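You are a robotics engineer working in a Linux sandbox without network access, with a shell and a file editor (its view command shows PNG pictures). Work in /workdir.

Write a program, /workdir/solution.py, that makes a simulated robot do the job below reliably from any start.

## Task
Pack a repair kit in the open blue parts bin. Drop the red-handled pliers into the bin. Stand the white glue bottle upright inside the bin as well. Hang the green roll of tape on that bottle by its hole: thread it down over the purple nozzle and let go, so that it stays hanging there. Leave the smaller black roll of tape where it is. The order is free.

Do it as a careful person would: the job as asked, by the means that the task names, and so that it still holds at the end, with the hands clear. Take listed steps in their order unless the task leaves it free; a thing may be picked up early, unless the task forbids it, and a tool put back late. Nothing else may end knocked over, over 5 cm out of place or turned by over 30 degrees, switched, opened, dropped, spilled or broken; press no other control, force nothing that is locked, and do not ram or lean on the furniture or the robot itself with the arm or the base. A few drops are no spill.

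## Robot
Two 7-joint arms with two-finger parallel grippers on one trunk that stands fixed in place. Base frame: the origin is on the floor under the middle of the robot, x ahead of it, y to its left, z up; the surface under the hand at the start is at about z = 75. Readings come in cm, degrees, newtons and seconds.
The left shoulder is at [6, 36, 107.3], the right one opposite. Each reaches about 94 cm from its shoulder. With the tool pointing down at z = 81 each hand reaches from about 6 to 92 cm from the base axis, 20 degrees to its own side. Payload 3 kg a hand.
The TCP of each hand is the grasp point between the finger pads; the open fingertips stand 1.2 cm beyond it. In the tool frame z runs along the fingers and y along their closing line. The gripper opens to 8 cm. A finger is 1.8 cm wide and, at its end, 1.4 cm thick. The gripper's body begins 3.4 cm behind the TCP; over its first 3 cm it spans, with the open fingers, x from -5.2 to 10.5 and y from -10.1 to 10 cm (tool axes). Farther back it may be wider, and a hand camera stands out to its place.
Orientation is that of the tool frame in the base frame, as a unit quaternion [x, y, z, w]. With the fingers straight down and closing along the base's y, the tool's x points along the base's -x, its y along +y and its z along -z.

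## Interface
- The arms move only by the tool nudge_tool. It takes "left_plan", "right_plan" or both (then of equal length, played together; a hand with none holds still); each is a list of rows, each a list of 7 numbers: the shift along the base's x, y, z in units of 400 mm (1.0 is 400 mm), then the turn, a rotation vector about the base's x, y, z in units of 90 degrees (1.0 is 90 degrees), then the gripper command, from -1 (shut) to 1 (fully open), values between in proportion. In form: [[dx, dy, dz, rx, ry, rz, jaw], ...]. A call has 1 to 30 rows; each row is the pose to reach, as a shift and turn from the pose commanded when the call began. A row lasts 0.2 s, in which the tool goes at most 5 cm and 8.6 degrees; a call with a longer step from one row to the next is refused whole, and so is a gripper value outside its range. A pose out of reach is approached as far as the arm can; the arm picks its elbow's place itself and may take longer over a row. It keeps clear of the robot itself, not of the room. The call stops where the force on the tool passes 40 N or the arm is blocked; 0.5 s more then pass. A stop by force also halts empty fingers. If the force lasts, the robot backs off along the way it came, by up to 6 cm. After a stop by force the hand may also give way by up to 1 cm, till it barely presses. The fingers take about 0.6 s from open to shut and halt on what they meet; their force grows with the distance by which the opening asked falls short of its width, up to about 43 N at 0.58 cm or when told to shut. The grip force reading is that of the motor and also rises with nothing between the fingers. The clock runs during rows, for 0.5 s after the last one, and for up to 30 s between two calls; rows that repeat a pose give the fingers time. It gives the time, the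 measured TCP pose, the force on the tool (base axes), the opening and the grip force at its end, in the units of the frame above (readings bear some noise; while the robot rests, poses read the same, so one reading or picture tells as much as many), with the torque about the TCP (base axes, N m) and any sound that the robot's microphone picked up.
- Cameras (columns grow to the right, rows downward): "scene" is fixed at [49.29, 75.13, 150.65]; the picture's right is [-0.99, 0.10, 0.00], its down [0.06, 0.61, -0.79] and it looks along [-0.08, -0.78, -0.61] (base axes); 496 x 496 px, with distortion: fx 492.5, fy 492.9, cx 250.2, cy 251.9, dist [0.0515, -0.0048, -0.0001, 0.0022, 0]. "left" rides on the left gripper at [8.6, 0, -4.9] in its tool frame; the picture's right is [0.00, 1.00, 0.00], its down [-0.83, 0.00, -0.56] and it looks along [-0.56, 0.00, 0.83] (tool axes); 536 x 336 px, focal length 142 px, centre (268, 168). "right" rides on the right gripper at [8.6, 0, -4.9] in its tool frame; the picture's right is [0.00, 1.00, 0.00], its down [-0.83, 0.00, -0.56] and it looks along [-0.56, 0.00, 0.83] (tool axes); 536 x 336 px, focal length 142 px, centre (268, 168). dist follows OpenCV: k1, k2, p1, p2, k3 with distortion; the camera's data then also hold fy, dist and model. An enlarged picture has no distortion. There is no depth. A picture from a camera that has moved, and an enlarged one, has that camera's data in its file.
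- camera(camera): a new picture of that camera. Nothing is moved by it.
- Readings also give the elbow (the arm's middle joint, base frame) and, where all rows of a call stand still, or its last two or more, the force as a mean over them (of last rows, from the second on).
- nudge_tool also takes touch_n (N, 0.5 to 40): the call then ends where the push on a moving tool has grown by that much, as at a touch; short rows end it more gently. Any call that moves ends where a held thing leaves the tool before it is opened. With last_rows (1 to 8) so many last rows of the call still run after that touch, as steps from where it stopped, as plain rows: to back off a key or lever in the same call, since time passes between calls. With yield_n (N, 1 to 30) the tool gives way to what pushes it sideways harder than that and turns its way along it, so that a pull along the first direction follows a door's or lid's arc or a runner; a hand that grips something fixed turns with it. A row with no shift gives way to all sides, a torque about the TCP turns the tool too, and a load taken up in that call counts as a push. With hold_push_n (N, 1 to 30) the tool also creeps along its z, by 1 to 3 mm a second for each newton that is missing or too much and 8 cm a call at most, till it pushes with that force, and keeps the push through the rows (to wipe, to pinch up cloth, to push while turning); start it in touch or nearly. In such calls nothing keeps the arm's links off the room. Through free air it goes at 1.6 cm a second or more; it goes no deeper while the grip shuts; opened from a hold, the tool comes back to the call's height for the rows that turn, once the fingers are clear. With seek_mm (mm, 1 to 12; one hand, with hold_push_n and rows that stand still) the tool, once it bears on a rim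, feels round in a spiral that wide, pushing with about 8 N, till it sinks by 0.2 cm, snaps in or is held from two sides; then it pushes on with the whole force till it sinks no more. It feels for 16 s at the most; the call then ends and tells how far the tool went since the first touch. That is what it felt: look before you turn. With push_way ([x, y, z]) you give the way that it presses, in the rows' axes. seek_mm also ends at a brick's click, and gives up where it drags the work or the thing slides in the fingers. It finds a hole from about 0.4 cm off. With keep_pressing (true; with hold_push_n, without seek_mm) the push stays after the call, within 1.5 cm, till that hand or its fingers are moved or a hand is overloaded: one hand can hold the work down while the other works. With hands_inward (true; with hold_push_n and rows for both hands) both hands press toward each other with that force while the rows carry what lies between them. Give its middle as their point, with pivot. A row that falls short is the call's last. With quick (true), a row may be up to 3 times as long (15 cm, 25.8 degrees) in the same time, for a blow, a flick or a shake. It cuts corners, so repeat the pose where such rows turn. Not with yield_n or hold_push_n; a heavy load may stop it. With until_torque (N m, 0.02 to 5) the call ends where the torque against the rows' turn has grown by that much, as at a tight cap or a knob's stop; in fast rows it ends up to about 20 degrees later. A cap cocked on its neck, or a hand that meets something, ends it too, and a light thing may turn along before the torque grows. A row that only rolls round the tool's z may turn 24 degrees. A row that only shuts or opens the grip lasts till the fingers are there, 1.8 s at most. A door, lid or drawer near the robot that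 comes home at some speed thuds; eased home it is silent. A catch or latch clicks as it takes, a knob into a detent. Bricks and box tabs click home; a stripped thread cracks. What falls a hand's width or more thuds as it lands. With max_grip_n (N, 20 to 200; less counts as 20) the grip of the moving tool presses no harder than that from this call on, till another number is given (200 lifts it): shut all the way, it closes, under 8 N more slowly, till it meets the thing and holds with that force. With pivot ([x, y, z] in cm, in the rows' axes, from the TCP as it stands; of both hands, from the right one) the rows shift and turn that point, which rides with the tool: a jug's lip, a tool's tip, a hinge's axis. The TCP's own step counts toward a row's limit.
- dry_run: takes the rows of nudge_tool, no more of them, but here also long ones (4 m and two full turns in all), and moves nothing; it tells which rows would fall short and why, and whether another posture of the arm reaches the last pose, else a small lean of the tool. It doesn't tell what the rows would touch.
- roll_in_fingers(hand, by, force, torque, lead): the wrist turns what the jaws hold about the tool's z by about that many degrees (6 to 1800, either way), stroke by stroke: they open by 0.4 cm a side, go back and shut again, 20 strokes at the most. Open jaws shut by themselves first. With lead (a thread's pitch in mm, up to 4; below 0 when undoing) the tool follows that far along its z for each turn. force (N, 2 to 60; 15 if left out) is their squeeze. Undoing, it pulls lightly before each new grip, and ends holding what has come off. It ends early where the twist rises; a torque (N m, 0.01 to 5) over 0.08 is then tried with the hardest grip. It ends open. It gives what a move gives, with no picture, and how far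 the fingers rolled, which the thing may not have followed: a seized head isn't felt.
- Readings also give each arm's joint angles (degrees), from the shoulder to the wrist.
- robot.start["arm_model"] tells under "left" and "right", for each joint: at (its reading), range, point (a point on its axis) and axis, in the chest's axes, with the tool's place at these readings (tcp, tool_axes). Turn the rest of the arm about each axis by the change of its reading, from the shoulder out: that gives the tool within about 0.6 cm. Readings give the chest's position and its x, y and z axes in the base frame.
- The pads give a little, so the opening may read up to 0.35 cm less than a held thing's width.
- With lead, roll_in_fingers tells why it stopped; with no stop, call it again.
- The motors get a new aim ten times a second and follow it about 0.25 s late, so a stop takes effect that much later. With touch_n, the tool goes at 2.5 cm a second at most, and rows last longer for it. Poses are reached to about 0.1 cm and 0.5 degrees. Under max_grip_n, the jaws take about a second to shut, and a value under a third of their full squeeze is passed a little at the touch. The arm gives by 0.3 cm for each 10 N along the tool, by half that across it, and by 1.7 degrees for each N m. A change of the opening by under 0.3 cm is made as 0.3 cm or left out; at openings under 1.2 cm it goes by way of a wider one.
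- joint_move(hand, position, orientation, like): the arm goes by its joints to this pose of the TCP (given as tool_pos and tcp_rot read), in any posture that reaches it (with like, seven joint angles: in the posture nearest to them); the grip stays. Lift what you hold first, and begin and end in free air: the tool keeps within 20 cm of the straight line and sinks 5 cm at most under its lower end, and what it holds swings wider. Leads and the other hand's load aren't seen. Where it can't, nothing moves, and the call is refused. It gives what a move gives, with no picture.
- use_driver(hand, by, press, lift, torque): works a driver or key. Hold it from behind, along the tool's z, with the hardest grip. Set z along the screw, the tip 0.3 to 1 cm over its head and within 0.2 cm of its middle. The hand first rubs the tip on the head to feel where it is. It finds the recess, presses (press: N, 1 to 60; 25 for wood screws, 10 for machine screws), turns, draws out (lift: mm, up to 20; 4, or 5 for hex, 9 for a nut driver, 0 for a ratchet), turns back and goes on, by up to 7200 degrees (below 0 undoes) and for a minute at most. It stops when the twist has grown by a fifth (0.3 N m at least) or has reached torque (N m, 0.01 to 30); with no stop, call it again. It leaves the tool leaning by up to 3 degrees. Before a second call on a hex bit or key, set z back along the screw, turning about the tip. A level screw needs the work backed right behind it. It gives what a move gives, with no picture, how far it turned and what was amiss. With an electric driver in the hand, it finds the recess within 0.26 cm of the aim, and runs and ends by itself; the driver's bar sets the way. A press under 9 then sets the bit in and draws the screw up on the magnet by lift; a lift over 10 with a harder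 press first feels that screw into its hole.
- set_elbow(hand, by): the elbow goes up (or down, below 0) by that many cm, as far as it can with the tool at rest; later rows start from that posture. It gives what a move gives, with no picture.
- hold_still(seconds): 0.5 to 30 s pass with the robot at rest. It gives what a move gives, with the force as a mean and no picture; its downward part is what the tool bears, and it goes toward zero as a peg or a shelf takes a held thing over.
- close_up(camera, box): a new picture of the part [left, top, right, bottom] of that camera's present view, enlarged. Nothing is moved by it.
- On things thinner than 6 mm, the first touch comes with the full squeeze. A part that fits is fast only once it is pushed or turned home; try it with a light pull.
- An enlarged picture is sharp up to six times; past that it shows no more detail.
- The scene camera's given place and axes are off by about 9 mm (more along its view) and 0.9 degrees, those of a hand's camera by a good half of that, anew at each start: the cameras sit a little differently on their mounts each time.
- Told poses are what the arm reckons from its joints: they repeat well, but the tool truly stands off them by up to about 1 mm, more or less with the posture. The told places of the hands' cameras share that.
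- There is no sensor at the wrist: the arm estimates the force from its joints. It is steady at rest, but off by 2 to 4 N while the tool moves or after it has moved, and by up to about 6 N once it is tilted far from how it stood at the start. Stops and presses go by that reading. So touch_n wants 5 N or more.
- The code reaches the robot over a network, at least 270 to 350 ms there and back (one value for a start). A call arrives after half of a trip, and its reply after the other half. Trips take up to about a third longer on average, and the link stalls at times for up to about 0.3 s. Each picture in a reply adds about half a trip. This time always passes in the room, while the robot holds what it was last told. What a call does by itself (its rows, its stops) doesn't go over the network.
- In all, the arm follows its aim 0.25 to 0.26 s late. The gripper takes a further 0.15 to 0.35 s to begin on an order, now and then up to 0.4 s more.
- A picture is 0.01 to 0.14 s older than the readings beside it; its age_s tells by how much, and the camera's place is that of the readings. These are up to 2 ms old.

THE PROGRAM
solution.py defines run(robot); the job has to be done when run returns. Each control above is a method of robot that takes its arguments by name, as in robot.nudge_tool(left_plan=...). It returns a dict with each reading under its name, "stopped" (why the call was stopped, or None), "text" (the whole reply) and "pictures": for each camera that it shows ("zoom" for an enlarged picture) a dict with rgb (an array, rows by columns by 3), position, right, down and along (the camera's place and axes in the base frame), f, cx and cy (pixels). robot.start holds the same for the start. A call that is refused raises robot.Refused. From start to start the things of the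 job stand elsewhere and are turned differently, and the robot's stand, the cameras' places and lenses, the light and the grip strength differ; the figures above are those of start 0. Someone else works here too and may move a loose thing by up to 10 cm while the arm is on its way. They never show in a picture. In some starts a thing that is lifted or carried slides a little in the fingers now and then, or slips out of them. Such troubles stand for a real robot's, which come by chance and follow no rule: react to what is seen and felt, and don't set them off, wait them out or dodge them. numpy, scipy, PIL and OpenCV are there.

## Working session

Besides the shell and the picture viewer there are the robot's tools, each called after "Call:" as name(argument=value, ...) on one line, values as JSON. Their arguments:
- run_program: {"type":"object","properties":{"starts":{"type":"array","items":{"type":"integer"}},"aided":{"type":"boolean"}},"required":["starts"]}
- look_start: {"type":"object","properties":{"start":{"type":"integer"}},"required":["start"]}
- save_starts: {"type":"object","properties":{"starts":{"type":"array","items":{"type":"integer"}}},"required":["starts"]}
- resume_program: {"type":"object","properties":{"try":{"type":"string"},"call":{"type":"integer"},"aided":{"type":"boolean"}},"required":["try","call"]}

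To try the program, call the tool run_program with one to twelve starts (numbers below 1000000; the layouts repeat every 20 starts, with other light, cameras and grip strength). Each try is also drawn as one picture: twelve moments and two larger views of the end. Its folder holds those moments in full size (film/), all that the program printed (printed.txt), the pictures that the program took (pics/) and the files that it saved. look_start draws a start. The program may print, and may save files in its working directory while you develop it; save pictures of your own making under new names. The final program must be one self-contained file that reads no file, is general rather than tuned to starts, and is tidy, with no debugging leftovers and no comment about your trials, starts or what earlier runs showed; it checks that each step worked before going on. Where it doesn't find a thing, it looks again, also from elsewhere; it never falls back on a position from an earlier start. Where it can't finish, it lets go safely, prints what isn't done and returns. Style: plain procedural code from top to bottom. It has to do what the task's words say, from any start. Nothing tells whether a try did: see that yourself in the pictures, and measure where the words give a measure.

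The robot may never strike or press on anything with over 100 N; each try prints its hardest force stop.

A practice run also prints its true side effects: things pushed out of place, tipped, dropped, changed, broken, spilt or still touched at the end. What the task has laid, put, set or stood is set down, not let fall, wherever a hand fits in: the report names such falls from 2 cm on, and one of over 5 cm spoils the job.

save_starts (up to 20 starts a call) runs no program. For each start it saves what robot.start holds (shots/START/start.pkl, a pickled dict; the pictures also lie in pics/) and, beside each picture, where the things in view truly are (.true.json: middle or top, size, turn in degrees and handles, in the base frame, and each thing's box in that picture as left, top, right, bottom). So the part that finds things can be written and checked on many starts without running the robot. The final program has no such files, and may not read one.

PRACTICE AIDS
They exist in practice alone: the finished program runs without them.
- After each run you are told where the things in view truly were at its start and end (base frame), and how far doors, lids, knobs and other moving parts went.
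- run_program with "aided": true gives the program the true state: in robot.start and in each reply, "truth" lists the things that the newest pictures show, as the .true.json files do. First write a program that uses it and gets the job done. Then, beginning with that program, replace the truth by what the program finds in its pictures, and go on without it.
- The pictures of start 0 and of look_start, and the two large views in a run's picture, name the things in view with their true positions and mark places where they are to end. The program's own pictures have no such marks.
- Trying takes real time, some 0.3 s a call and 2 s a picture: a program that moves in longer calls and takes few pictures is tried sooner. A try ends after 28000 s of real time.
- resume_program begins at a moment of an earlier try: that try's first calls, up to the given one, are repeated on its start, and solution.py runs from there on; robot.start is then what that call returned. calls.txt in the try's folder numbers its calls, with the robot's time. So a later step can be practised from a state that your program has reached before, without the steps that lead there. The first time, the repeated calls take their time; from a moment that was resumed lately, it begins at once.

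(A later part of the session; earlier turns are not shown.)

Call:
run_program(starts=[1100,2201,3302,4403,5504,6605,7706,8807,9908,10009])

```text
start 1100: the program ran to its end; ended at 194 s after 120 calls; force stops 0; side effects: none; picture: runs/018_start1100/film.png
truly, at the start (base frame, cm): pliers middle [79.9, -31.6, 75.6], turned -90.0 degrees; parts bin top [41.7, 14.8, 75.4], turned 173.0 degrees; glue bottle middle [53.0, -16.9, 83.7], turned -92.0 degrees; insulating tape middle [38.4, -25.8, 75.9], turned -35.0 degrees; steering wheel middle [69.6, -32.5, 90.2], turned to -0.0 degrees (shut 0.0, open 35.0); throttle trigger middle [66.9, -30.7, 87.1], turned to 0.0 degrees (shut 0.0, open 22.0); parts bin middle [41.7, 14.8, 81.2], turned 173.0 degrees; transmitter middle [65.5, -33.1, 84.6], turned -121.0 degrees; green label pack middle [58.5, 13.0, 75.8], turned -90.0 degrees; gold label pack middle [64.0, 13.0, 75.8], turned -90.0 degrees; green pack lead middle [58.5, 22.5, 75.3]; gold pack lead middle [64.0, 22.5, 75.3]; insulating tape roll middle [40.5, -33.0, 77.1], turned -90.0 degrees; green pack plug middle [58.8, 28.0, 75.3], turned 4.0 degrees; steering servo middle [60.3, -20.6, 75.7], turned -68.0 degrees; load test key middle [75.7, 17.5, 77.8], slid to -0.0 (shut 0.0, open 0.2)
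truly, at the end (base frame, cm): pliers middle [40.3, 17.6, 76.0], turned 9.0 degrees; parts bin top [41.7, 14.8, 75.4], turned 173.0 degrees; glue bottle middle [44.1, 9.5, 84.1], turned -102.0 degrees; insulating tape middle [44.1, 9.5, 88.4], turned -137.0 degrees; parts bin middle [41.7, 14.8, 81.2], turned 173.0 degrees; green label pack middle [58.5, 13.0, 75.8], turned -90.0 degrees; pliers handle middle [43.8, 16.4, 76.0], turned to -0.0 degrees (shut 0.0, open 19.0); gold label pack middle [64.0, 13.0, 75.8], turned -90.0 degrees; green pack lead middle [58.5, 22.5, 75.3]; gold pack lead middle [64.0, 22.5, 75.3]; green pack plug middle [58.8, 28.0, 75.3], turned 4.0 degrees; gold pack plug middle [64.3, 28.0, 75.3], turned 4.0 degrees; load test key middle [75.7, 17.5, 77.8], slid to -0.0 (shut 0.0, open 0.2); speed controller middle [67.5, -10.4, 75.6], turned -93.0 degrees; red motor wire middle [69.1, -11.0, 76.5]; throttle lead middle [64.7, -15.5, 77.5]
truly, parts that move: steering wheel turns from 0 (shut) to 35 (open) degrees: -0 at the start, -0 to -0 on the way, -0 at the end; throttle trigger turns from 0 (shut) to 22 (open) degrees: 0 at the start, 0 to 0 on the way, 0 at the end; load test key slides from 0 (shut) to 2 (open) mm: -0 at the start, -0 to -0 on the way, -0 at the end; card flap turns from -15 (shut) to 120 (open) degrees: -0 at the start, -0 to -0 on the way, -0 at the end; top amber parts case right latch turns from 0 (shut) to 90 (open) degrees: -0 at the start, -0 to -0 on the way, -0 at the end; middle amber parts case right latch turns from 0 (shut) to 90 (open) degrees: -0 at the start, -0 to -0 on the way, -0 at the end; top amber parts case lid turns from 0 (shut) to 115 (open) degrees: -0 at the start, -0 to -0 on the way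, -0 at the end; right cabinet top row last drawer slides from 0 (shut) to 105 (open) mm: 0 at the start, 0 to 0 on the way, 0 at the end

start 2201: the program ran to its end; ended at 282 s after 164 calls; force stops 0; side effects: none; picture: runs/018_start2201/film.png
truly, at the start (base frame, cm): pliers middle [79.9, -21.6, 75.6], turned -90.0 degrees; parts bin top [36.7, 8.6, 75.4], turned -136.0 degrees; glue bottle middle [43.4, -11.2, 83.7], turned -155.0 degrees; insulating tape middle [34.2, -29.2, 75.9], turned 67.0 degrees; brake knob middle [61.6, -27.6, 90.9], turned to -0.0 degrees (shut -120.0, open 120.0); steering rate knob middle [62.7, -25.7, 91.9], turned to -0.0 degrees (shut -120.0, open 120.0); throttle rate knob middle [64.4, -26.7, 91.9], turned to -0.0 degrees (shut -120.0, open 120.0); steering trim knob middle [63.9, -23.8, 92.9], turned to -0.0 degrees (shut -120.0, open 120.0); throttle trim knob middle [65.6, -24.8, 92.9], turned to -0.0 degrees (shut -120.0, open 120.0); steering wheel middle [69.6, -22.5, 90.2], turned to -0.0 degrees (shut 0.0, open 35.0); transmitter middle [65.5, -23.1, 84.6], turned -121.0 degrees; throttle trigger middle [66.9, -20.7, 87.1], turned to 0.0 degrees (shut 0.0, open 22.0); green label pack middle [58.5, 23.0, 75.8], turned -90.0 degrees; gold label pack middle [64.0, 23.0, 75.8], turned -90.0 degrees; insulating tape roll middle [40.5, -41.9, 77.1], turned -90.0 degrees; 34 mm spur gear middle [97.0, 15.2, 97.7], turned -89.0 degrees
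truly, at the end (base frame, cm): pliers middle [36.4, 5.1, 76.0], turned 56.0 degrees; parts bin top [36.7, 8.6, 75.4], turned -136.0 degrees; glue bottle middle [34.1, 14.0, 84.1], turned 176.0 degrees; insulating tape middle [34.2, 13.9, 88.4], turned 77.0 degrees; parts bin middle [36.7, 8.6, 81.2], turned -136.0 degrees; pliers handle middle [39.7, 6.9, 76.0], turned to -0.0 degrees (shut 0.0, open 19.0); green label pack middle [58.5, 23.0, 75.8], turned -90.0 degrees; green pack lead middle [58.5, 32.5, 75.3]; gold label pack middle [64.0, 23.0, 75.8], turned -90.0 degrees; gold pack lead middle [64.0, 32.5, 75.3]; receiver middle [59.1, -6.7, 75.7], turned -78.0 degrees; throttle lead middle [64.7, -5.5, 77.5]; speed controller middle [67.5, -0.4, 75.6], turned -93.0 degrees; red motor wire middle [69.1, -1.0, 76.5]; servo lead middle [62.7, -8.4, 76.1]
truly, parts that move: brake knob turns from -120 (shut) to 120 (open) degrees: -0 at the start, -0 to -0 on the way, -0 at the end; steering rate knob turns from -120 (shut) to 120 (open) degrees: -0 at the start, -0 to -0 on the way, -0 at the end; throttle rate knob turns from -120 (shut) to 120 (open) degrees: -0 at the start, -0 to -0 on the way, -0 at the end; steering trim knob turns from -120 (shut) to 120 (open) degrees: -0 at the start, -0 to -0 on the way, -0 at the end; throttle trim knob turns from -120 (shut) to 120 (open) degrees: -0 at the start, -0 to -0 on the way, -0 at the end; steering wheel turns from 0 (shut) to 35 (open) degrees: -0 at the start, -0 to -0 on the way, -0 at the end; throttle trigger turns from 0 (shut) to 22 (open) degrees: 0 at the start, 0 to 0 on the way, 0 at the end; top amber parts case right latch turns from 0 (shut) to 90 (open) degrees: -0 at the start, -0 to -0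 on the way, -0 at the end
Setback: the pliers slipped in the fingers
Setback: the pliers slipped in the fingers

start 3302: the program ran to its end; ended at 224 s after 131 calls; force stops 0; side effects: none; picture: runs/018_start3302/film.png
truly, at the start (base frame, cm): pliers middle [79.9, -26.6, 75.6], turned -90.0 degrees; parts bin top [40.4, 8.6, 75.4], turned 68.0 degrees; glue bottle middle [44.5, -20.4, 83.7], turned 161.0 degrees; insulating tape middle [30.8, -35.0, 75.9], turned -57.0 degrees; transmitter middle [65.5, -28.1, 84.6], turned -121.0 degrees; steering wheel middle [69.6, -27.5, 90.2], turned to -0.0 degrees (shut 0.0, open 35.0); parts bin middle [40.4, 8.6, 81.2], turned 68.0 degrees; insulating tape roll middle [40.5, -55.5, 77.1], turned -90.0 degrees; steering servo middle [60.3, -15.6, 75.7], turned -68.0 degrees; servo lead middle [62.7, -13.4, 76.1]; receiver middle [59.1, -11.7, 75.7], turned -78.0 degrees; throttle lead middle [64.7, -10.5, 77.5]
truly, at the end (base frame, cm): pliers middle [37.0, 7.8, 76.0], turned 84.0 degrees; parts bin top [40.4, 8.6, 75.4], turned 68.0 degrees; glue bottle middle [46.4, 9.0, 84.1], turned 147.0 degrees; insulating tape middle [46.4, 8.9, 88.4], turned 19.0 degrees; parts bin middle [40.4, 8.6, 81.2], turned 68.0 degrees; green label pack middle [58.5, 18.0, 75.8], turned -90.0 degrees; pliers handle middle [39.0, 11.0, 76.0], turned to -0.0 degrees (shut 0.0, open 19.0); gold label pack middle [64.0, 18.0, 75.8], turned -90.0 degrees; green pack lead middle [58.5, 27.5, 75.3]; gold pack lead middle [64.0, 27.5, 75.3]; green pack plug middle [58.8, 33.0, 75.3], turned 4.0 degrees; load test key middle [75.7, 22.5, 77.8], slid to -0.0 (shut 0.0, open 0.2); bind loop middle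 [62.6, -11.2, 78.3]; speed controller middle [67.5, -5.4, 75.6], turned -93.0 degrees; bind plug middle [60.8, -11.4, 76.7], turned -78.0 degrees; red motor wire middle [69.1, -6.0, 76.5]
truly, parts that move: steering wheel turns from 0 (shut) to 35 (open) degrees: -0 at the start, -0 to -0 on the way, -0 at the end; throttle trigger turns from 0 (shut) to 22 (open) degrees: 0 at the start, 0 to 0 on the way, 0 at the end; top amber parts case right latch turns from 0 (shut) to 90 (open) degrees: -0 at the start, -0 to -0 on the way, -0 at the end; card flap turns from -15 (shut) to 120 (open) degrees: -0 at the start, -0 to -0 on the way, -0 at the end; middle amber parts case right latch turns from 0 (shut) to 90 (open) degrees: -0 at the start, -0 to -0 on the way, -0 at the end; top amber parts case lid turns from 0 (shut) to 115 (open) degrees: -0 at the start, -0 to -0 on the way, -0 at the end; bottom amber parts case right latch turns from 0 (shut) to 90 (open) degrees: -0 at the start, -0 to -0 on the way, -0 at the end; upper clear parts case left latch turns from 0 (shut) to 90 (open) degrees: -0 at the start, -0 to -0 on the way, -0 at the end

start 4403: the program ran to its end; ended at 202 s after 120 calls; force stops 0; side effects: none; picture: runs/018_start4403/film.png
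truly, at the start (base frame, cm): pliers middle [79.9, -26.6, 75.6], turned -90.0 degrees; parts bin top [40.0, 31.5, 75.4], turned 15.0 degrees; glue bottle middle [52.6, -5.9, 83.7], turned -170.0 degrees; insulating tape middle [51.0, -15.3, 75.9], turned 20.0 degrees; steering wheel middle [69.6, -27.5, 90.2], turned to -0.0 degrees (shut 0.0, open 35.0); throttle trigger middle [66.9, -25.7, 87.1], turned to 0.0 degrees (shut 0.0, open 22.0); transmitter middle [65.5, -28.1, 84.6], turned -121.0 degrees; steering servo middle [60.3, -15.6, 75.7], turned -68.0 degrees; throttle lead middle [64.7, -10.5, 77.5]; servo lead middle [62.7, -13.4, 76.1]; receiver middle [59.1, -11.7, 75.7], turned -78.0 degrees; parts bin middle [40.0, 31.5, 81.2], turned 15.0 degrees; insulating tape roll middle [40.5, -30.0, 77.1], turned -90.0 degrees; green label pack middle [58.5, 18.0, 75.8], turned -90.0 degrees; switch box middle [65.8, -11.9, 75.4], turned -74.0 degrees; green pack lead middle [58.5, 27.5, 75.3]
truly, at the end (base frame, cm): pliers middle [37.5, 34.2, 76.0], turned 20.0 degrees; parts bin top [40.0, 31.5, 75.4], turned 15.0 degrees; glue bottle middle [43.4, 26.0, 84.1], turned 149.0 degrees; insulating tape middle [43.3, 26.0, 88.4], turned -1.0 degrees; parts bin middle [40.0, 31.5, 81.2], turned 15.0 degrees; green label pack middle [58.5, 18.0, 75.8], turned -90.0 degrees; green pack lead middle [58.5, 27.5, 75.3]; pliers handle middle [41.3, 33.7, 76.0], turned to -0.0 degrees (shut 0.0, open 19.0); gold label pack middle [64.0, 18.0, 75.8], turned -90.0 degrees; green pack plug middle [58.8, 33.0, 75.3], turned 4.0 degrees; gold pack lead middle [64.0, 27.5, 75.3]; gold pack plug middle [64.3, 33.0, 75.3], turned 4.0 degrees; load test key middle [75.7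, 22.5, 77.8], slid to -0.0 (shut 0.0, open 0.2); charger start key middle [76.9, 37.3, 80.0], slid to -0.0 (shut 0.0, open 0.2); pack checker middle [78.0, 22.5, 76.5], turned -90.0 degrees; charge current dial middle [76.9, 41.8, 80.6], turned to -0.0 degrees (shut -60.0, open 60.0)
truly, parts that move: steering wheel turns from 0 (shut) to 35 (open) degrees: -0 at the start, -0 to -0 on the way, -0 at the end; throttle trigger turns from 0 (shut) to 22 (open) degrees: 0 at the start, 0 to 0 on the way, 0 at the end; top amber parts case right latch turns from 0 (shut) to 90 (open) degrees: -0 at the start, -0 to -0 on the way, -0 at the end; card flap turns from -15 (shut) to 120 (open) degrees: -0 at the start, -0 to -0 on the way, -0 at the end; middle amber parts case right latch turns from 0 (shut) to 90 (open) degrees: -0 at the start, -0 to -0 on the way, -0 at the end; top amber parts case lid turns from 0 (shut) to 115 (open) degrees: -0 at the start, -0 to -0 on the way, -0 at the end; upper clear parts case left latch turns from 0 (shut) to 90 (open) degrees: -0 at the start, -0 to -0 on the way, -0 at the end; pliers handle turns from 0 (shut) to 19 (open) degrees: -0 at the start, -0 to -0 on the way, -0 at the end

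start 5504: the program ran to its end; ended at 205 s after 120 calls; force stops 0; side effects: none; picture: runs/018_start5504/film.png
truly, at the start (base frame, cm): pliers middle [79.9, -21.6, 75.6], turned -90.0 degrees; parts bin top [41.4, 21.1, 75.4], turned 48.0 degrees; glue bottle middle [43.9, -3.4, 83.7], turned 9.0 degrees; insulating tape middle [32.0, -13.8, 75.9], turned -148.0 degrees; steering trim knob middle [63.9, -23.8, 92.9], turned to -0.0 degrees (shut -120.0, open 120.0); steering rate knob middle [62.8, -25.7, 91.9], turned to -0.0 degrees (shut -120.0, open 120.0); brake knob middle [61.6, -27.6, 90.9], turned to -0.0 degrees (shut -120.0, open 120.0); throttle trim knob middle [65.6, -24.7, 92.9], turned to -0.0 degrees (shut -120.0, open 120.0); throttle rate knob middle [64.4, -26.7, 91.9], turned to -0.0 degrees (shut -120.0, open 120.0); steering wheel middle [69.6, -22.5, 90.2], turned to -0.0 degrees (shut 0.0, open 35.0); throttle trigger middle [66.9, -20.6, 87.1], turned to 0.0 degrees (shut 0.0, open 22.0); transmitter middle [65.5, -23.0, 84.6], turned -121.0 degrees; gold label pack middle [64.0, 23.0, 75.8], turned -90.0 degrees; green label pack middle [58.5, 23.0, 75.8], turned -90.0 degrees; load test key middle [75.7, 27.5, 77.8], slid to -0.0 (shut 0.0, open 0.2); gold pack lead middle [63.9, 32.5, 75.3]
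truly, at the end (base frame, cm): pliers middle [44.1, 22.4, 76.0], turned -102.0 degrees; parts bin top [41.4, 21.1, 75.4], turned 48.0 degrees; glue bottle middle [35.3, 22.5, 84.1], turned -40.0 degrees; insulating tape middle [35.3, 22.6, 88.4], turned -28.0 degrees; parts bin middle [41.4, 21.1, 81.2], turned 48.0 degrees; pliers handle middle [41.8, 19.5, 76.0], turned to -0.0 degrees (shut 0.0, open 19.0); green label pack middle [58.5, 23.0, 75.8], turned -90.0 degrees; green pack lead middle [58.4, 32.5, 75.3]
truly, parts that move: steering trim knob turns from -120 (shut) to 120 (open) degrees: -0 at the start, -0 to -0 on the way, -0 at the end; steering rate knob turns from -120 (shut) to 120 (open) degrees: -0 at the start, -0 to -0 on the way, -0 at the end; brake knob turns from -120 (shut) to 120 (open) degrees: -0 at the start, -0 to -0 on the way, -0 at the end; throttle trim knob turns from -120 (shut) to 120 (open) degrees: -0 at the start, -0 to -0 on the way, -0 at the end; throttle rate knob turns from -120 (shut) to 120 (open) degrees: -0 at the start, -0 to -0 on the way, -0 at the end; steering wheel turns from 0 (shut) to 35 (open) degrees: -0 at the start, -0 to -0 on the way, -0 at the end; throttle trigger turns from 0 (shut) to 22 (open) degrees: 0 at the start, 0 to 0 on the way, 0 at the end; load test key slides from 0 (shut) to 2 (open) mm: -0 at the start, -0 to -0 on the way, -0 at the end

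start 6605: the program ran to its end; ended at 215 s after 120 calls; force stops 0; side effects: none; picture: runs/018_start6605/film.png
truly, at the start (base frame, cm): pliers middle [74.9, -26.6, 75.6], turned -90.0 degrees; glue bottle middle [47.1, -30.3, 83.7], turned -109.0 degrees; insulating tape middle [47.1, -41.3, 75.9], turned 52.0 degrees; brake knob middle [56.6, -32.6, 90.9], turned to -0.0 degrees (shut -120.0, open 120.0); steering rate knob middle [57.8, -30.7, 91.9], turned to -0.0 degrees (shut -120.0, open 120.0); throttle rate knob middle [59.4, -31.7, 91.9], turned to -0.0 degrees (shut -120.0, open 120.0); steering trim knob middle [58.9, -28.8, 92.9], turned to -0.0 degrees (shut -120.0, open 120.0); throttle trim knob middle [60.6, -29.7, 92.9], turned to -0.0 degrees (shut -120.0, open 120.0); steering wheel middle [64.6, -27.5, 90.2], turned to -0.0 degrees (shut 0.0, open 35.0); 34 mm spur gear middle [92.0, 10.2, 97.7], turned -89.0 degrees; micro servo middle [92.1, 15.9, 97.9], turned -91.0 degrees; shock absorber middle [91.8, 5.0, 98.0], turned -2.0 degrees; transmitter middle [60.5, -28.0, 84.6], turned -121.0 degrees; shock absorber middle [91.5, 22.8, 98.0], turned 5.0 degrees; shock absorber middle [92.2, 21.0, 98.0], turned -2.0 degrees; throttle trigger middle [61.9, -25.6, 87.1], turned to 0.0 degrees (shut 0.0, open 22.0)
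truly, at the end (base frame, cm): pliers middle [36.7, 17.5, 76.0], turned 106.0 degrees; parts bin top [38.7, 19.9, 75.4], turned -89.0 degrees; glue bottle middle [43.7, 22.6, 84.1], turned -10.0 degrees; insulating tape middle [43.6, 22.6, 88.4], turned 2.0 degrees; parts bin middle [38.7, 19.9, 81.2], turned -89.0 degrees; green label pack middle [53.5, 18.0, 75.8], turned -90.0 degrees; gold label pack middle [59.0, 18.0, 75.8], turned -90.0 degrees; green pack lead middle [53.4, 27.5, 75.3]; gold pack lead middle [58.9, 27.5, 75.3]; pliers handle middle [37.4, 21.2, 76.0], turned to -0.0 degrees (shut 0.0, open 19.0); green pack plug middle [53.8, 33.0, 75.3], turned 4.0 degrees; load test key middle [70.7, 22.5, 77.8], slid to -0.0 (shut 0.0, open 0.2); pack checker middle [73.0, 22.5, 76.5], turned -90.0 degrees; charger start key middle [71.9, 37.3, 80.0], slid to -0.0 (shut 0.0, open 0.2); charge current dial middle [71.9, 41.8, 80.6], turned to -0.0 degrees (shut -60.0, open 60.0); pack charger middle [74.5, 38.0, 77.6], turned -90.0 degrees
truly, parts that move: brake knob turns from -120 (shut) to 120 (open) degrees: -0 at the start, -0 to -0 on the way, -0 at the end; steering rate knob turns from -120 (shut) to 120 (open) degrees: -0 at the start, -0 to -0 on the way, -0 at the end; throttle rate knob turns from -120 (shut) to 120 (open) degrees: -0 at the start, -0 to -0 on the way, -0 at the end; steering trim knob turns from -120 (shut) to 120 (open) degrees: -0 at the start, -0 to -0 on the way, -0 at the end; throttle trim knob turns from -120 (shut) to 120 (open) degrees: -0 at the start, -0 to -0 on the way, -0 at the end; steering wheel turns from 0 (shut) to 35 (open) degrees: -0 at the start, -0 to -0 on the way, -0 at the end; throttle trigger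 turns from 0 (shut) to 22 (open) degrees: 0 at the start, 0 to 0 on the way, 0 at the end; top amber parts case right latch turns from 0 (shut) to 90 (open) degrees: -0 at the start, -0 to -0 on the way, -0 at the end

start 7706: the program ran to its end; ended at 198 s after 119 calls; force stops 0; side effects: none; picture: runs/018_start7706/film.png
truly, at the start (base frame, cm): pliers middle [74.9, -21.6, 75.6], turned -90.0 degrees; parts bin top [36.9, 5.6, 75.4], turned 173.0 degrees; glue bottle middle [45.9, -18.9, 83.7], turned 123.0 degrees; insulating tape middle [41.1, -33.1, 75.9], turned 33.0 degrees; parts bin middle [36.9, 5.6, 81.2], turned 173.0 degrees; bind loop middle [57.6, -6.2, 78.3]; receiver middle [54.1, -6.7, 75.7], turned -78.0 degrees; throttle lead middle [59.7, -5.5, 77.5]; servo lead middle [57.7, -8.4, 76.1]; steering servo middle [55.3, -10.5, 75.7], turned -68.0 degrees; speed controller middle [62.5, -0.4, 75.6], turned -93.0 degrees; green label pack middle [53.5, 23.0, 75.8], turned -90.0 degrees; red motor wire middle [64.1, -0.9, 76.5]; steering wheel middle [64.6, -22.5, 90.2], turned to -0.0 degrees (shut 0.0, open 35.0); switch box middle [60.8, -6.9, 75.4], turned -74.0 degrees; switch lead middle [62.2, -4.3, 75.5]
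truly, at the end (base frame, cm): pliers middle [35.1, 8.7, 76.0], turned 3.0 degrees; parts bin top [36.9, 5.6, 75.4], turned 173.0 degrees; glue bottle middle [38.2, 0.6, 84.1], turned 53.0 degrees; insulating tape middle [38.2, 0.6, 88.4], turned -33.0 degrees; parts bin middle [36.9, 5.6, 81.2], turned 173.0 degrees; bind loop middle [57.6, -6.2, 78.3]; pliers handle middle [38.6, 7.2, 76.0], turned to -0.0 degrees (shut 0.0, open 19.0); throttle trigger middle [61.9, -20.6, 87.1], turned to 0.0 degrees (shut 0.0, open 22.0); throttle lead middle [59.7, -5.5, 77.5]; receiver middle [54.1, -6.7, 75.7], turned -78.0 degrees; steering wheel middle [64.6, -22.5, 90.2], turned to -0.0 degrees (shut 0.0, open 35.0); steering servo middle [55.3, -10.5, 75.7], turned -68.0 degrees; servo lead middle [57.7, -8.4, 76.1]; transmitter middle [60.5, -23.0, 84.6], turned -121.0 degrees; switch box middle [60.8, -6.9, 75.4], turned -74.0 degrees; speed controller middle [62.5, -0.4, 75.6], turned -93.0 degrees
truly, parts that move: steering wheel turns from 0 (shut) to 35 (open) degrees: -0 at the start, -0 to -0 on the way, -0 at the end; throttle trigger turns from 0 (shut) to 22 (open) degrees: 0 at the start, 0 to 0 on the way, 0 at the end; top amber parts case right latch turns from 0 (shut) to 90 (open) degrees: -0 at the start, -0 to -0 on the way, -0 at the end; middle amber parts case right latch turns from 0 (shut) to 90 (open) degrees: -0 at the start, -0 to -0 on the way, -0 at the end; top amber parts case lid turns from 0 (shut) to 115 (open) degrees: -0 at the start, -0 to -0 on the way, -0 at the end; upper clear parts case left latch turns from 0 (shut) to 90 (open) degrees: -0 at the start, -0 to -0 on the way, -0 at the end; right cabinet top row last drawer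 slides from 0 (shut) to 105 (open) mm: 0 at the start, 0 to 0 on the way, 0 at the end; lower clear parts case left latch turns from 0 (shut) to 90 (open) degrees: -0 at the start, -0 to -0 on the way, -0 at the end

start 8807: the program ran to its end; ended at 266 s after 153 calls; force stops 0; side effects: none; picture: runs/018_start8807/film.png
truly, at the start (base frame, cm): pliers middle [79.9, -31.6, 75.6], turned -90.0 degrees; parts bin top [41.8, 15.2, 75.4], turned 139.0 degrees; glue bottle middle [52.7, -31.5, 83.7], turned -65.0 degrees; insulating tape middle [49.7, -42.8, 75.9], turned 125.0 degrees; micro servo middle [97.1, 10.9, 97.9], turned -91.0 degrees; shock absorber middle [96.5, 17.8, 98.0], turned 5.0 degrees; 34 mm spur gear middle [97.0, 5.2, 97.7], turned -89.0 degrees; shock absorber middle [97.2, 16.0, 98.0], turned -2.0 degrees; load test key middle [75.7, 17.5, 77.8], slid to -0.0 (shut 0.0, open 0.2); gold label pack middle [64.0, 13.0, 75.8], turned -90.0 degrees; shock absorber middle [96.6, 11.9, 93.7], turned 0.0 degrees; shock absorber middle [96.8, 0.0, 98.0], turned -2.0 degrees; green label pack middle [58.5, 13.0, 75.8], turned -90.0 degrees; 36 mm spur gear middle [96.8, 17.2, 93.5], turned -89.0 degrees; micro servo middle [97.2, 4.9, 93.7], turned -86.0 degrees; shock absorber middle [97.4, -2.1, 98.0], turned 1.0 degrees
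truly, at the end (base frame, cm): pliers middle [41.0, 18.0, 76.0], turned -12.0 degrees; parts bin top [41.8, 15.2, 75.4], turned 139.0 degrees; glue bottle middle [40.3, 9.1, 84.1], turned 30.0 degrees; insulating tape middle [40.3, 9.1, 88.4], turned 126.0 degrees; parts bin middle [41.8, 15.2, 81.2], turned 139.0 degrees; pliers handle middle [43.9, 15.6, 76.0], turned to -0.0 degrees (shut 0.0, open 19.0); green label pack middle [58.5, 13.0, 75.8], turned -90.0 degrees; gold label pack middle [64.0, 13.0, 75.8], turned -90.0 degrees; green pack lead middle [58.5, 22.5, 75.3]; gold pack lead middle [64.0, 22.5, 75.3]; green pack plug middle [58.8, 28.0, 75.3], turned 4.0 degrees; gold pack plug middle [64.3, 28.0, 75.3], turned 4.0 degrees; throttle lead middle [64.7, -15.5, 77.5]; speed controller middle [67.5, -10.4, 75.6], turned -93.0 degrees; receiver middle [59.1, -16.7, 75.7], turned -78.0 degrees; load test key middle [75.7, 17.5, 77.8], slid to -0.0 (shut 0.0, open 0.2)
truly, parts that move: load test key slides from 0 (shut) to 2 (open) mm: -0 at the start, -0 to -0 on the way, -0 at the end; steering wheel turns from 0 (shut) to 35 (open) degrees: -0 at the start, -0 to -0 on the way, -0 at the end; throttle trigger turns from 0 (shut) to 22 (open) degrees: 0 at the start, 0 to 0 on the way, 0 at the end; card flap turns from -15 (shut) to 120 (open) degrees: -0 at the start, -0 to -0 on the way, -0 at the end; top amber parts case right latch turns from 0 (shut) to 90 (open) degrees: -0 at the start, -0 to -0 on the way, -0 at the end; middle amber parts case right latch turns from 0 (shut) to 90 (open) degrees: -0 at the start, -0 to -0 on the way, -0 at the end; upper clear parts case right latch turns from 0 (shut) to 90 (open) degrees: -0 at the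 start, -0 to -0 on the way, -0 at the end; bottom amber parts case right latch turns from 0 (shut) to 90 (open) degrees: -0 at the start, -0 to -0 on the way, -0 at the end
Setback: the pliers slipped in the fingers

start 9908: the program ran to its end; ended at 204 s after 122 calls; force stops 0; side effects: none; picture: runs/018_start9908/film.png
truly, at the start (base frame, cm): pliers middle [84.9, -21.6, 75.6], turned -90.0 degrees; parts bin top [43.5, 13.5, 75.4], turned -25.0 degrees; glue bottle middle [42.3, -8.6, 83.7], turned 179.0 degrees; insulating tape middle [50.9, -20.6, 75.9], turned 18.0 degrees; steering trim knob middle [68.9, -23.8, 92.9], turned to -0.0 degrees (shut -120.0, open 120.0); steering rate knob middle [67.7, -25.7, 91.9], turned to -0.0 degrees (shut -120.0, open 120.0); throttle trim knob middle [70.6, -24.8, 92.9], turned to -0.0 degrees (shut -120.0, open 120.0); brake knob middle [66.6, -27.6, 90.9], turned to -0.0 degrees (shut -120.0, open 120.0); throttle rate knob middle [69.4, -26.7, 91.9], turned to -0.0 degrees (shut -120.0, open 120.0); steering wheel middle [74.6, -22.5, 90.2], turned to -0.0 degrees (shut 0.0, open 35.0); throttle trigger middle [71.9, -20.7, 87.1], turned to 0.0 degrees (shut 0.0, open 22.0); transmitter middle [70.5, -23.1, 84.6], turned -121.0 degrees; green label pack middle [63.5, 23.0, 75.8], turned -90.0 degrees; parts bin middle [43.5, 13.5, 81.2], turned -25.0 degrees; gold label pack middle [69.0, 23.0, 75.8], turned -90.0 degrees; green pack lead middle [63.5, 32.5, 75.3]
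truly, at the end (base frame, cm): pliers middle [42.8, 17.1, 76.0], turned -31.0 degrees; parts bin top [43.5, 13.5, 75.4], turned -25.0 degrees; glue bottle middle [42.3, 7.9, 84.1], turned 109.0 degrees; insulating tape middle [42.4, 7.9, 88.4], turned -33.0 degrees; parts bin middle [43.5, 13.5, 81.2], turned -25.0 degrees; pliers handle middle [44.8, 13.9, 76.0], turned to -0.0 degrees (shut 0.0, open 19.0); receiver middle [64.1, -6.7, 75.7], turned -78.0 degrees; throttle lead middle [69.7, -5.5, 77.5]; green label pack middle [63.5, 23.0, 75.8], turned -90.0 degrees; servo lead middle [67.7, -8.4, 76.1]; steering servo middle [65.3, -10.6, 75.7], turned -68.0 degrees; steering trim knob middle [68.9, -23.8, 92.9], turned to -0.0 degrees (shut -120.0, open 120.0); speed controller middle [72.5, -0.4, 75.6], turned -93.0 degrees; red motor wire middle [74.1, -1.0, 76.5]; steering rate knob middle [67.7, -25.7, 91.9], turned to -0.0 degrees (shut -120.0, open 120.0); switch box middle [70.8, -6.9, 75.4], turned -74.0 degrees
truly, parts that move: steering trim knob turns from -120 (shut) to 120 (open) degrees: -0 at the start, -0 to -0 on the way, -0 at the end; steering rate knob turns from -120 (shut) to 120 (open) degrees: -0 at the start, -0 to -0 on the way, -0 at the end; throttle trim knob turns from -120 (shut) to 120 (open) degrees: -0 at the start, -0 to -0 on the way, -0 at the end; brake knob turns from -120 (shut) to 120 (open) degrees: -0 at the start, -0 to -0 on the way, -0 at the end; throttle rate knob turns from -120 (shut) to 120 (open) degrees: -0 at the start, -0 to -0 on the way, -0 at the end; steering wheel turns from 0 (shut) to 35 (open) degrees: -0 at the start, -0 to -0 on the way, -0 at the end; throttle trigger turns from 0 (shut) to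 22 (open) degrees: 0 at the start, 0 to 0 on the way, 0 at the end; top amber parts case right latch turns from 0 (shut) to 90 (open) degrees: -0 at the start, -0 to -0 on the way, -0 at the end

start 10009: the program ran to its end; ended at 223 s after 131 calls; force stops 0; side effects: none; picture: runs/018_start10009/film.png
truly, at the start (base frame, cm): pliers middle [79.9, -31.6, 75.6], turned -90.0 degrees; parts bin top [40.9, 13.7, 75.4], turned 22.0 degrees; glue bottle middle [42.8, -15.6, 83.7], turned 21.0 degrees; insulating tape middle [33.6, -35.6, 75.9], turned 109.0 degrees; transmitter middle [65.5, -33.0, 84.6], turned -121.0 degrees; steering wheel middle [69.6, -32.5, 90.2], turned to -0.0 degrees (shut 0.0, open 35.0); throttle trigger middle [66.9, -30.6, 87.1], turned to 0.0 degrees (shut 0.0, open 22.0); insulating tape roll middle [40.5, -52.1, 77.1], turned -90.0 degrees; parts bin middle [40.9, 13.7, 81.2], turned 22.0 degrees; steering servo middle [60.3, -20.5, 75.7], turned -68.0 degrees; bind loop middle [62.6, -16.2, 78.3]; bind plug middle [60.8, -16.3, 76.7], turned -78.0 degrees; servo lead middle [62.7, -18.4, 76.1]; receiver middle [59.1, -16.7, 75.7], turned -78.0 degrees; throttle lead middle [64.7, -15.5, 77.5]
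truly, at the end (base frame, cm): pliers middle [39.8, 10.1, 76.0], turned 25.0 degrees; parts bin top [40.9, 13.7, 75.4], turned 22.0 degrees; glue bottle middle [41.6, 18.8, 84.1], turned 122.0 degrees; insulating tape middle [41.6, 18.8, 88.4], turned 99.0 degrees; parts bin middle [40.9, 13.7, 81.2], turned 22.0 degrees; pliers handle middle [43.5, 10.0, 76.0], turned to -0.0 degrees (shut 0.0, open 19.0); green pack lead middle [58.4, 22.5, 75.3]; green label pack middle [58.5, 13.0, 75.8], turned -90.0 degrees; gold pack lead middle [63.9, 22.5, 75.3]; gold label pack middle [64.0, 13.0, 75.8], turned -90.0 degrees; charge current dial middle [76.9, 36.8, 80.6], turned to -0.0 degrees (shut -60.0, open 60.0); pack checker middle [78.0, 17.5, 76.5], turned -90.0 degrees; pack charger middle [79.5, 33.0, 77.6], turned -90.0 degrees
truly, parts that move: steering wheel turns from 0 (shut) to 35 (open) degrees: -0 at the start, -0 to -0 on the way, -0 at the end; throttle trigger turns from 0 (shut) to 22 (open) degrees: 0 at the start, 0 to 0 on the way, 0 at the end; card flap turns from -15 (shut) to 120 (open) degrees: -0 at the start, -0 to -0 on the way, -0 at the end; top amber parts case right latch turns from 0 (shut) to 90 (open) degrees: -0 at the start, -0 to -0 on the way, -0 at the end; middle amber parts case right latch turns from 0 (shut) to 90 (open) degrees: -0 at the start, -0 to -0 on the way, -0 at the end; top amber parts case lid turns from 0 (shut) to 115 (open) degrees: -0 at the start, -0 to -0 on the way, -0 at the end; right cabinet top row last drawer slides from 0 (shut) to 105 (open) mm: 0 at the start, 0 to 0 on the way, 0 at the end; upper clear parts case left latch turns from 0 (shut) to 90 (open) degrees: -0 at the start, -0 to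 -0 on the way, -0 at the end
```

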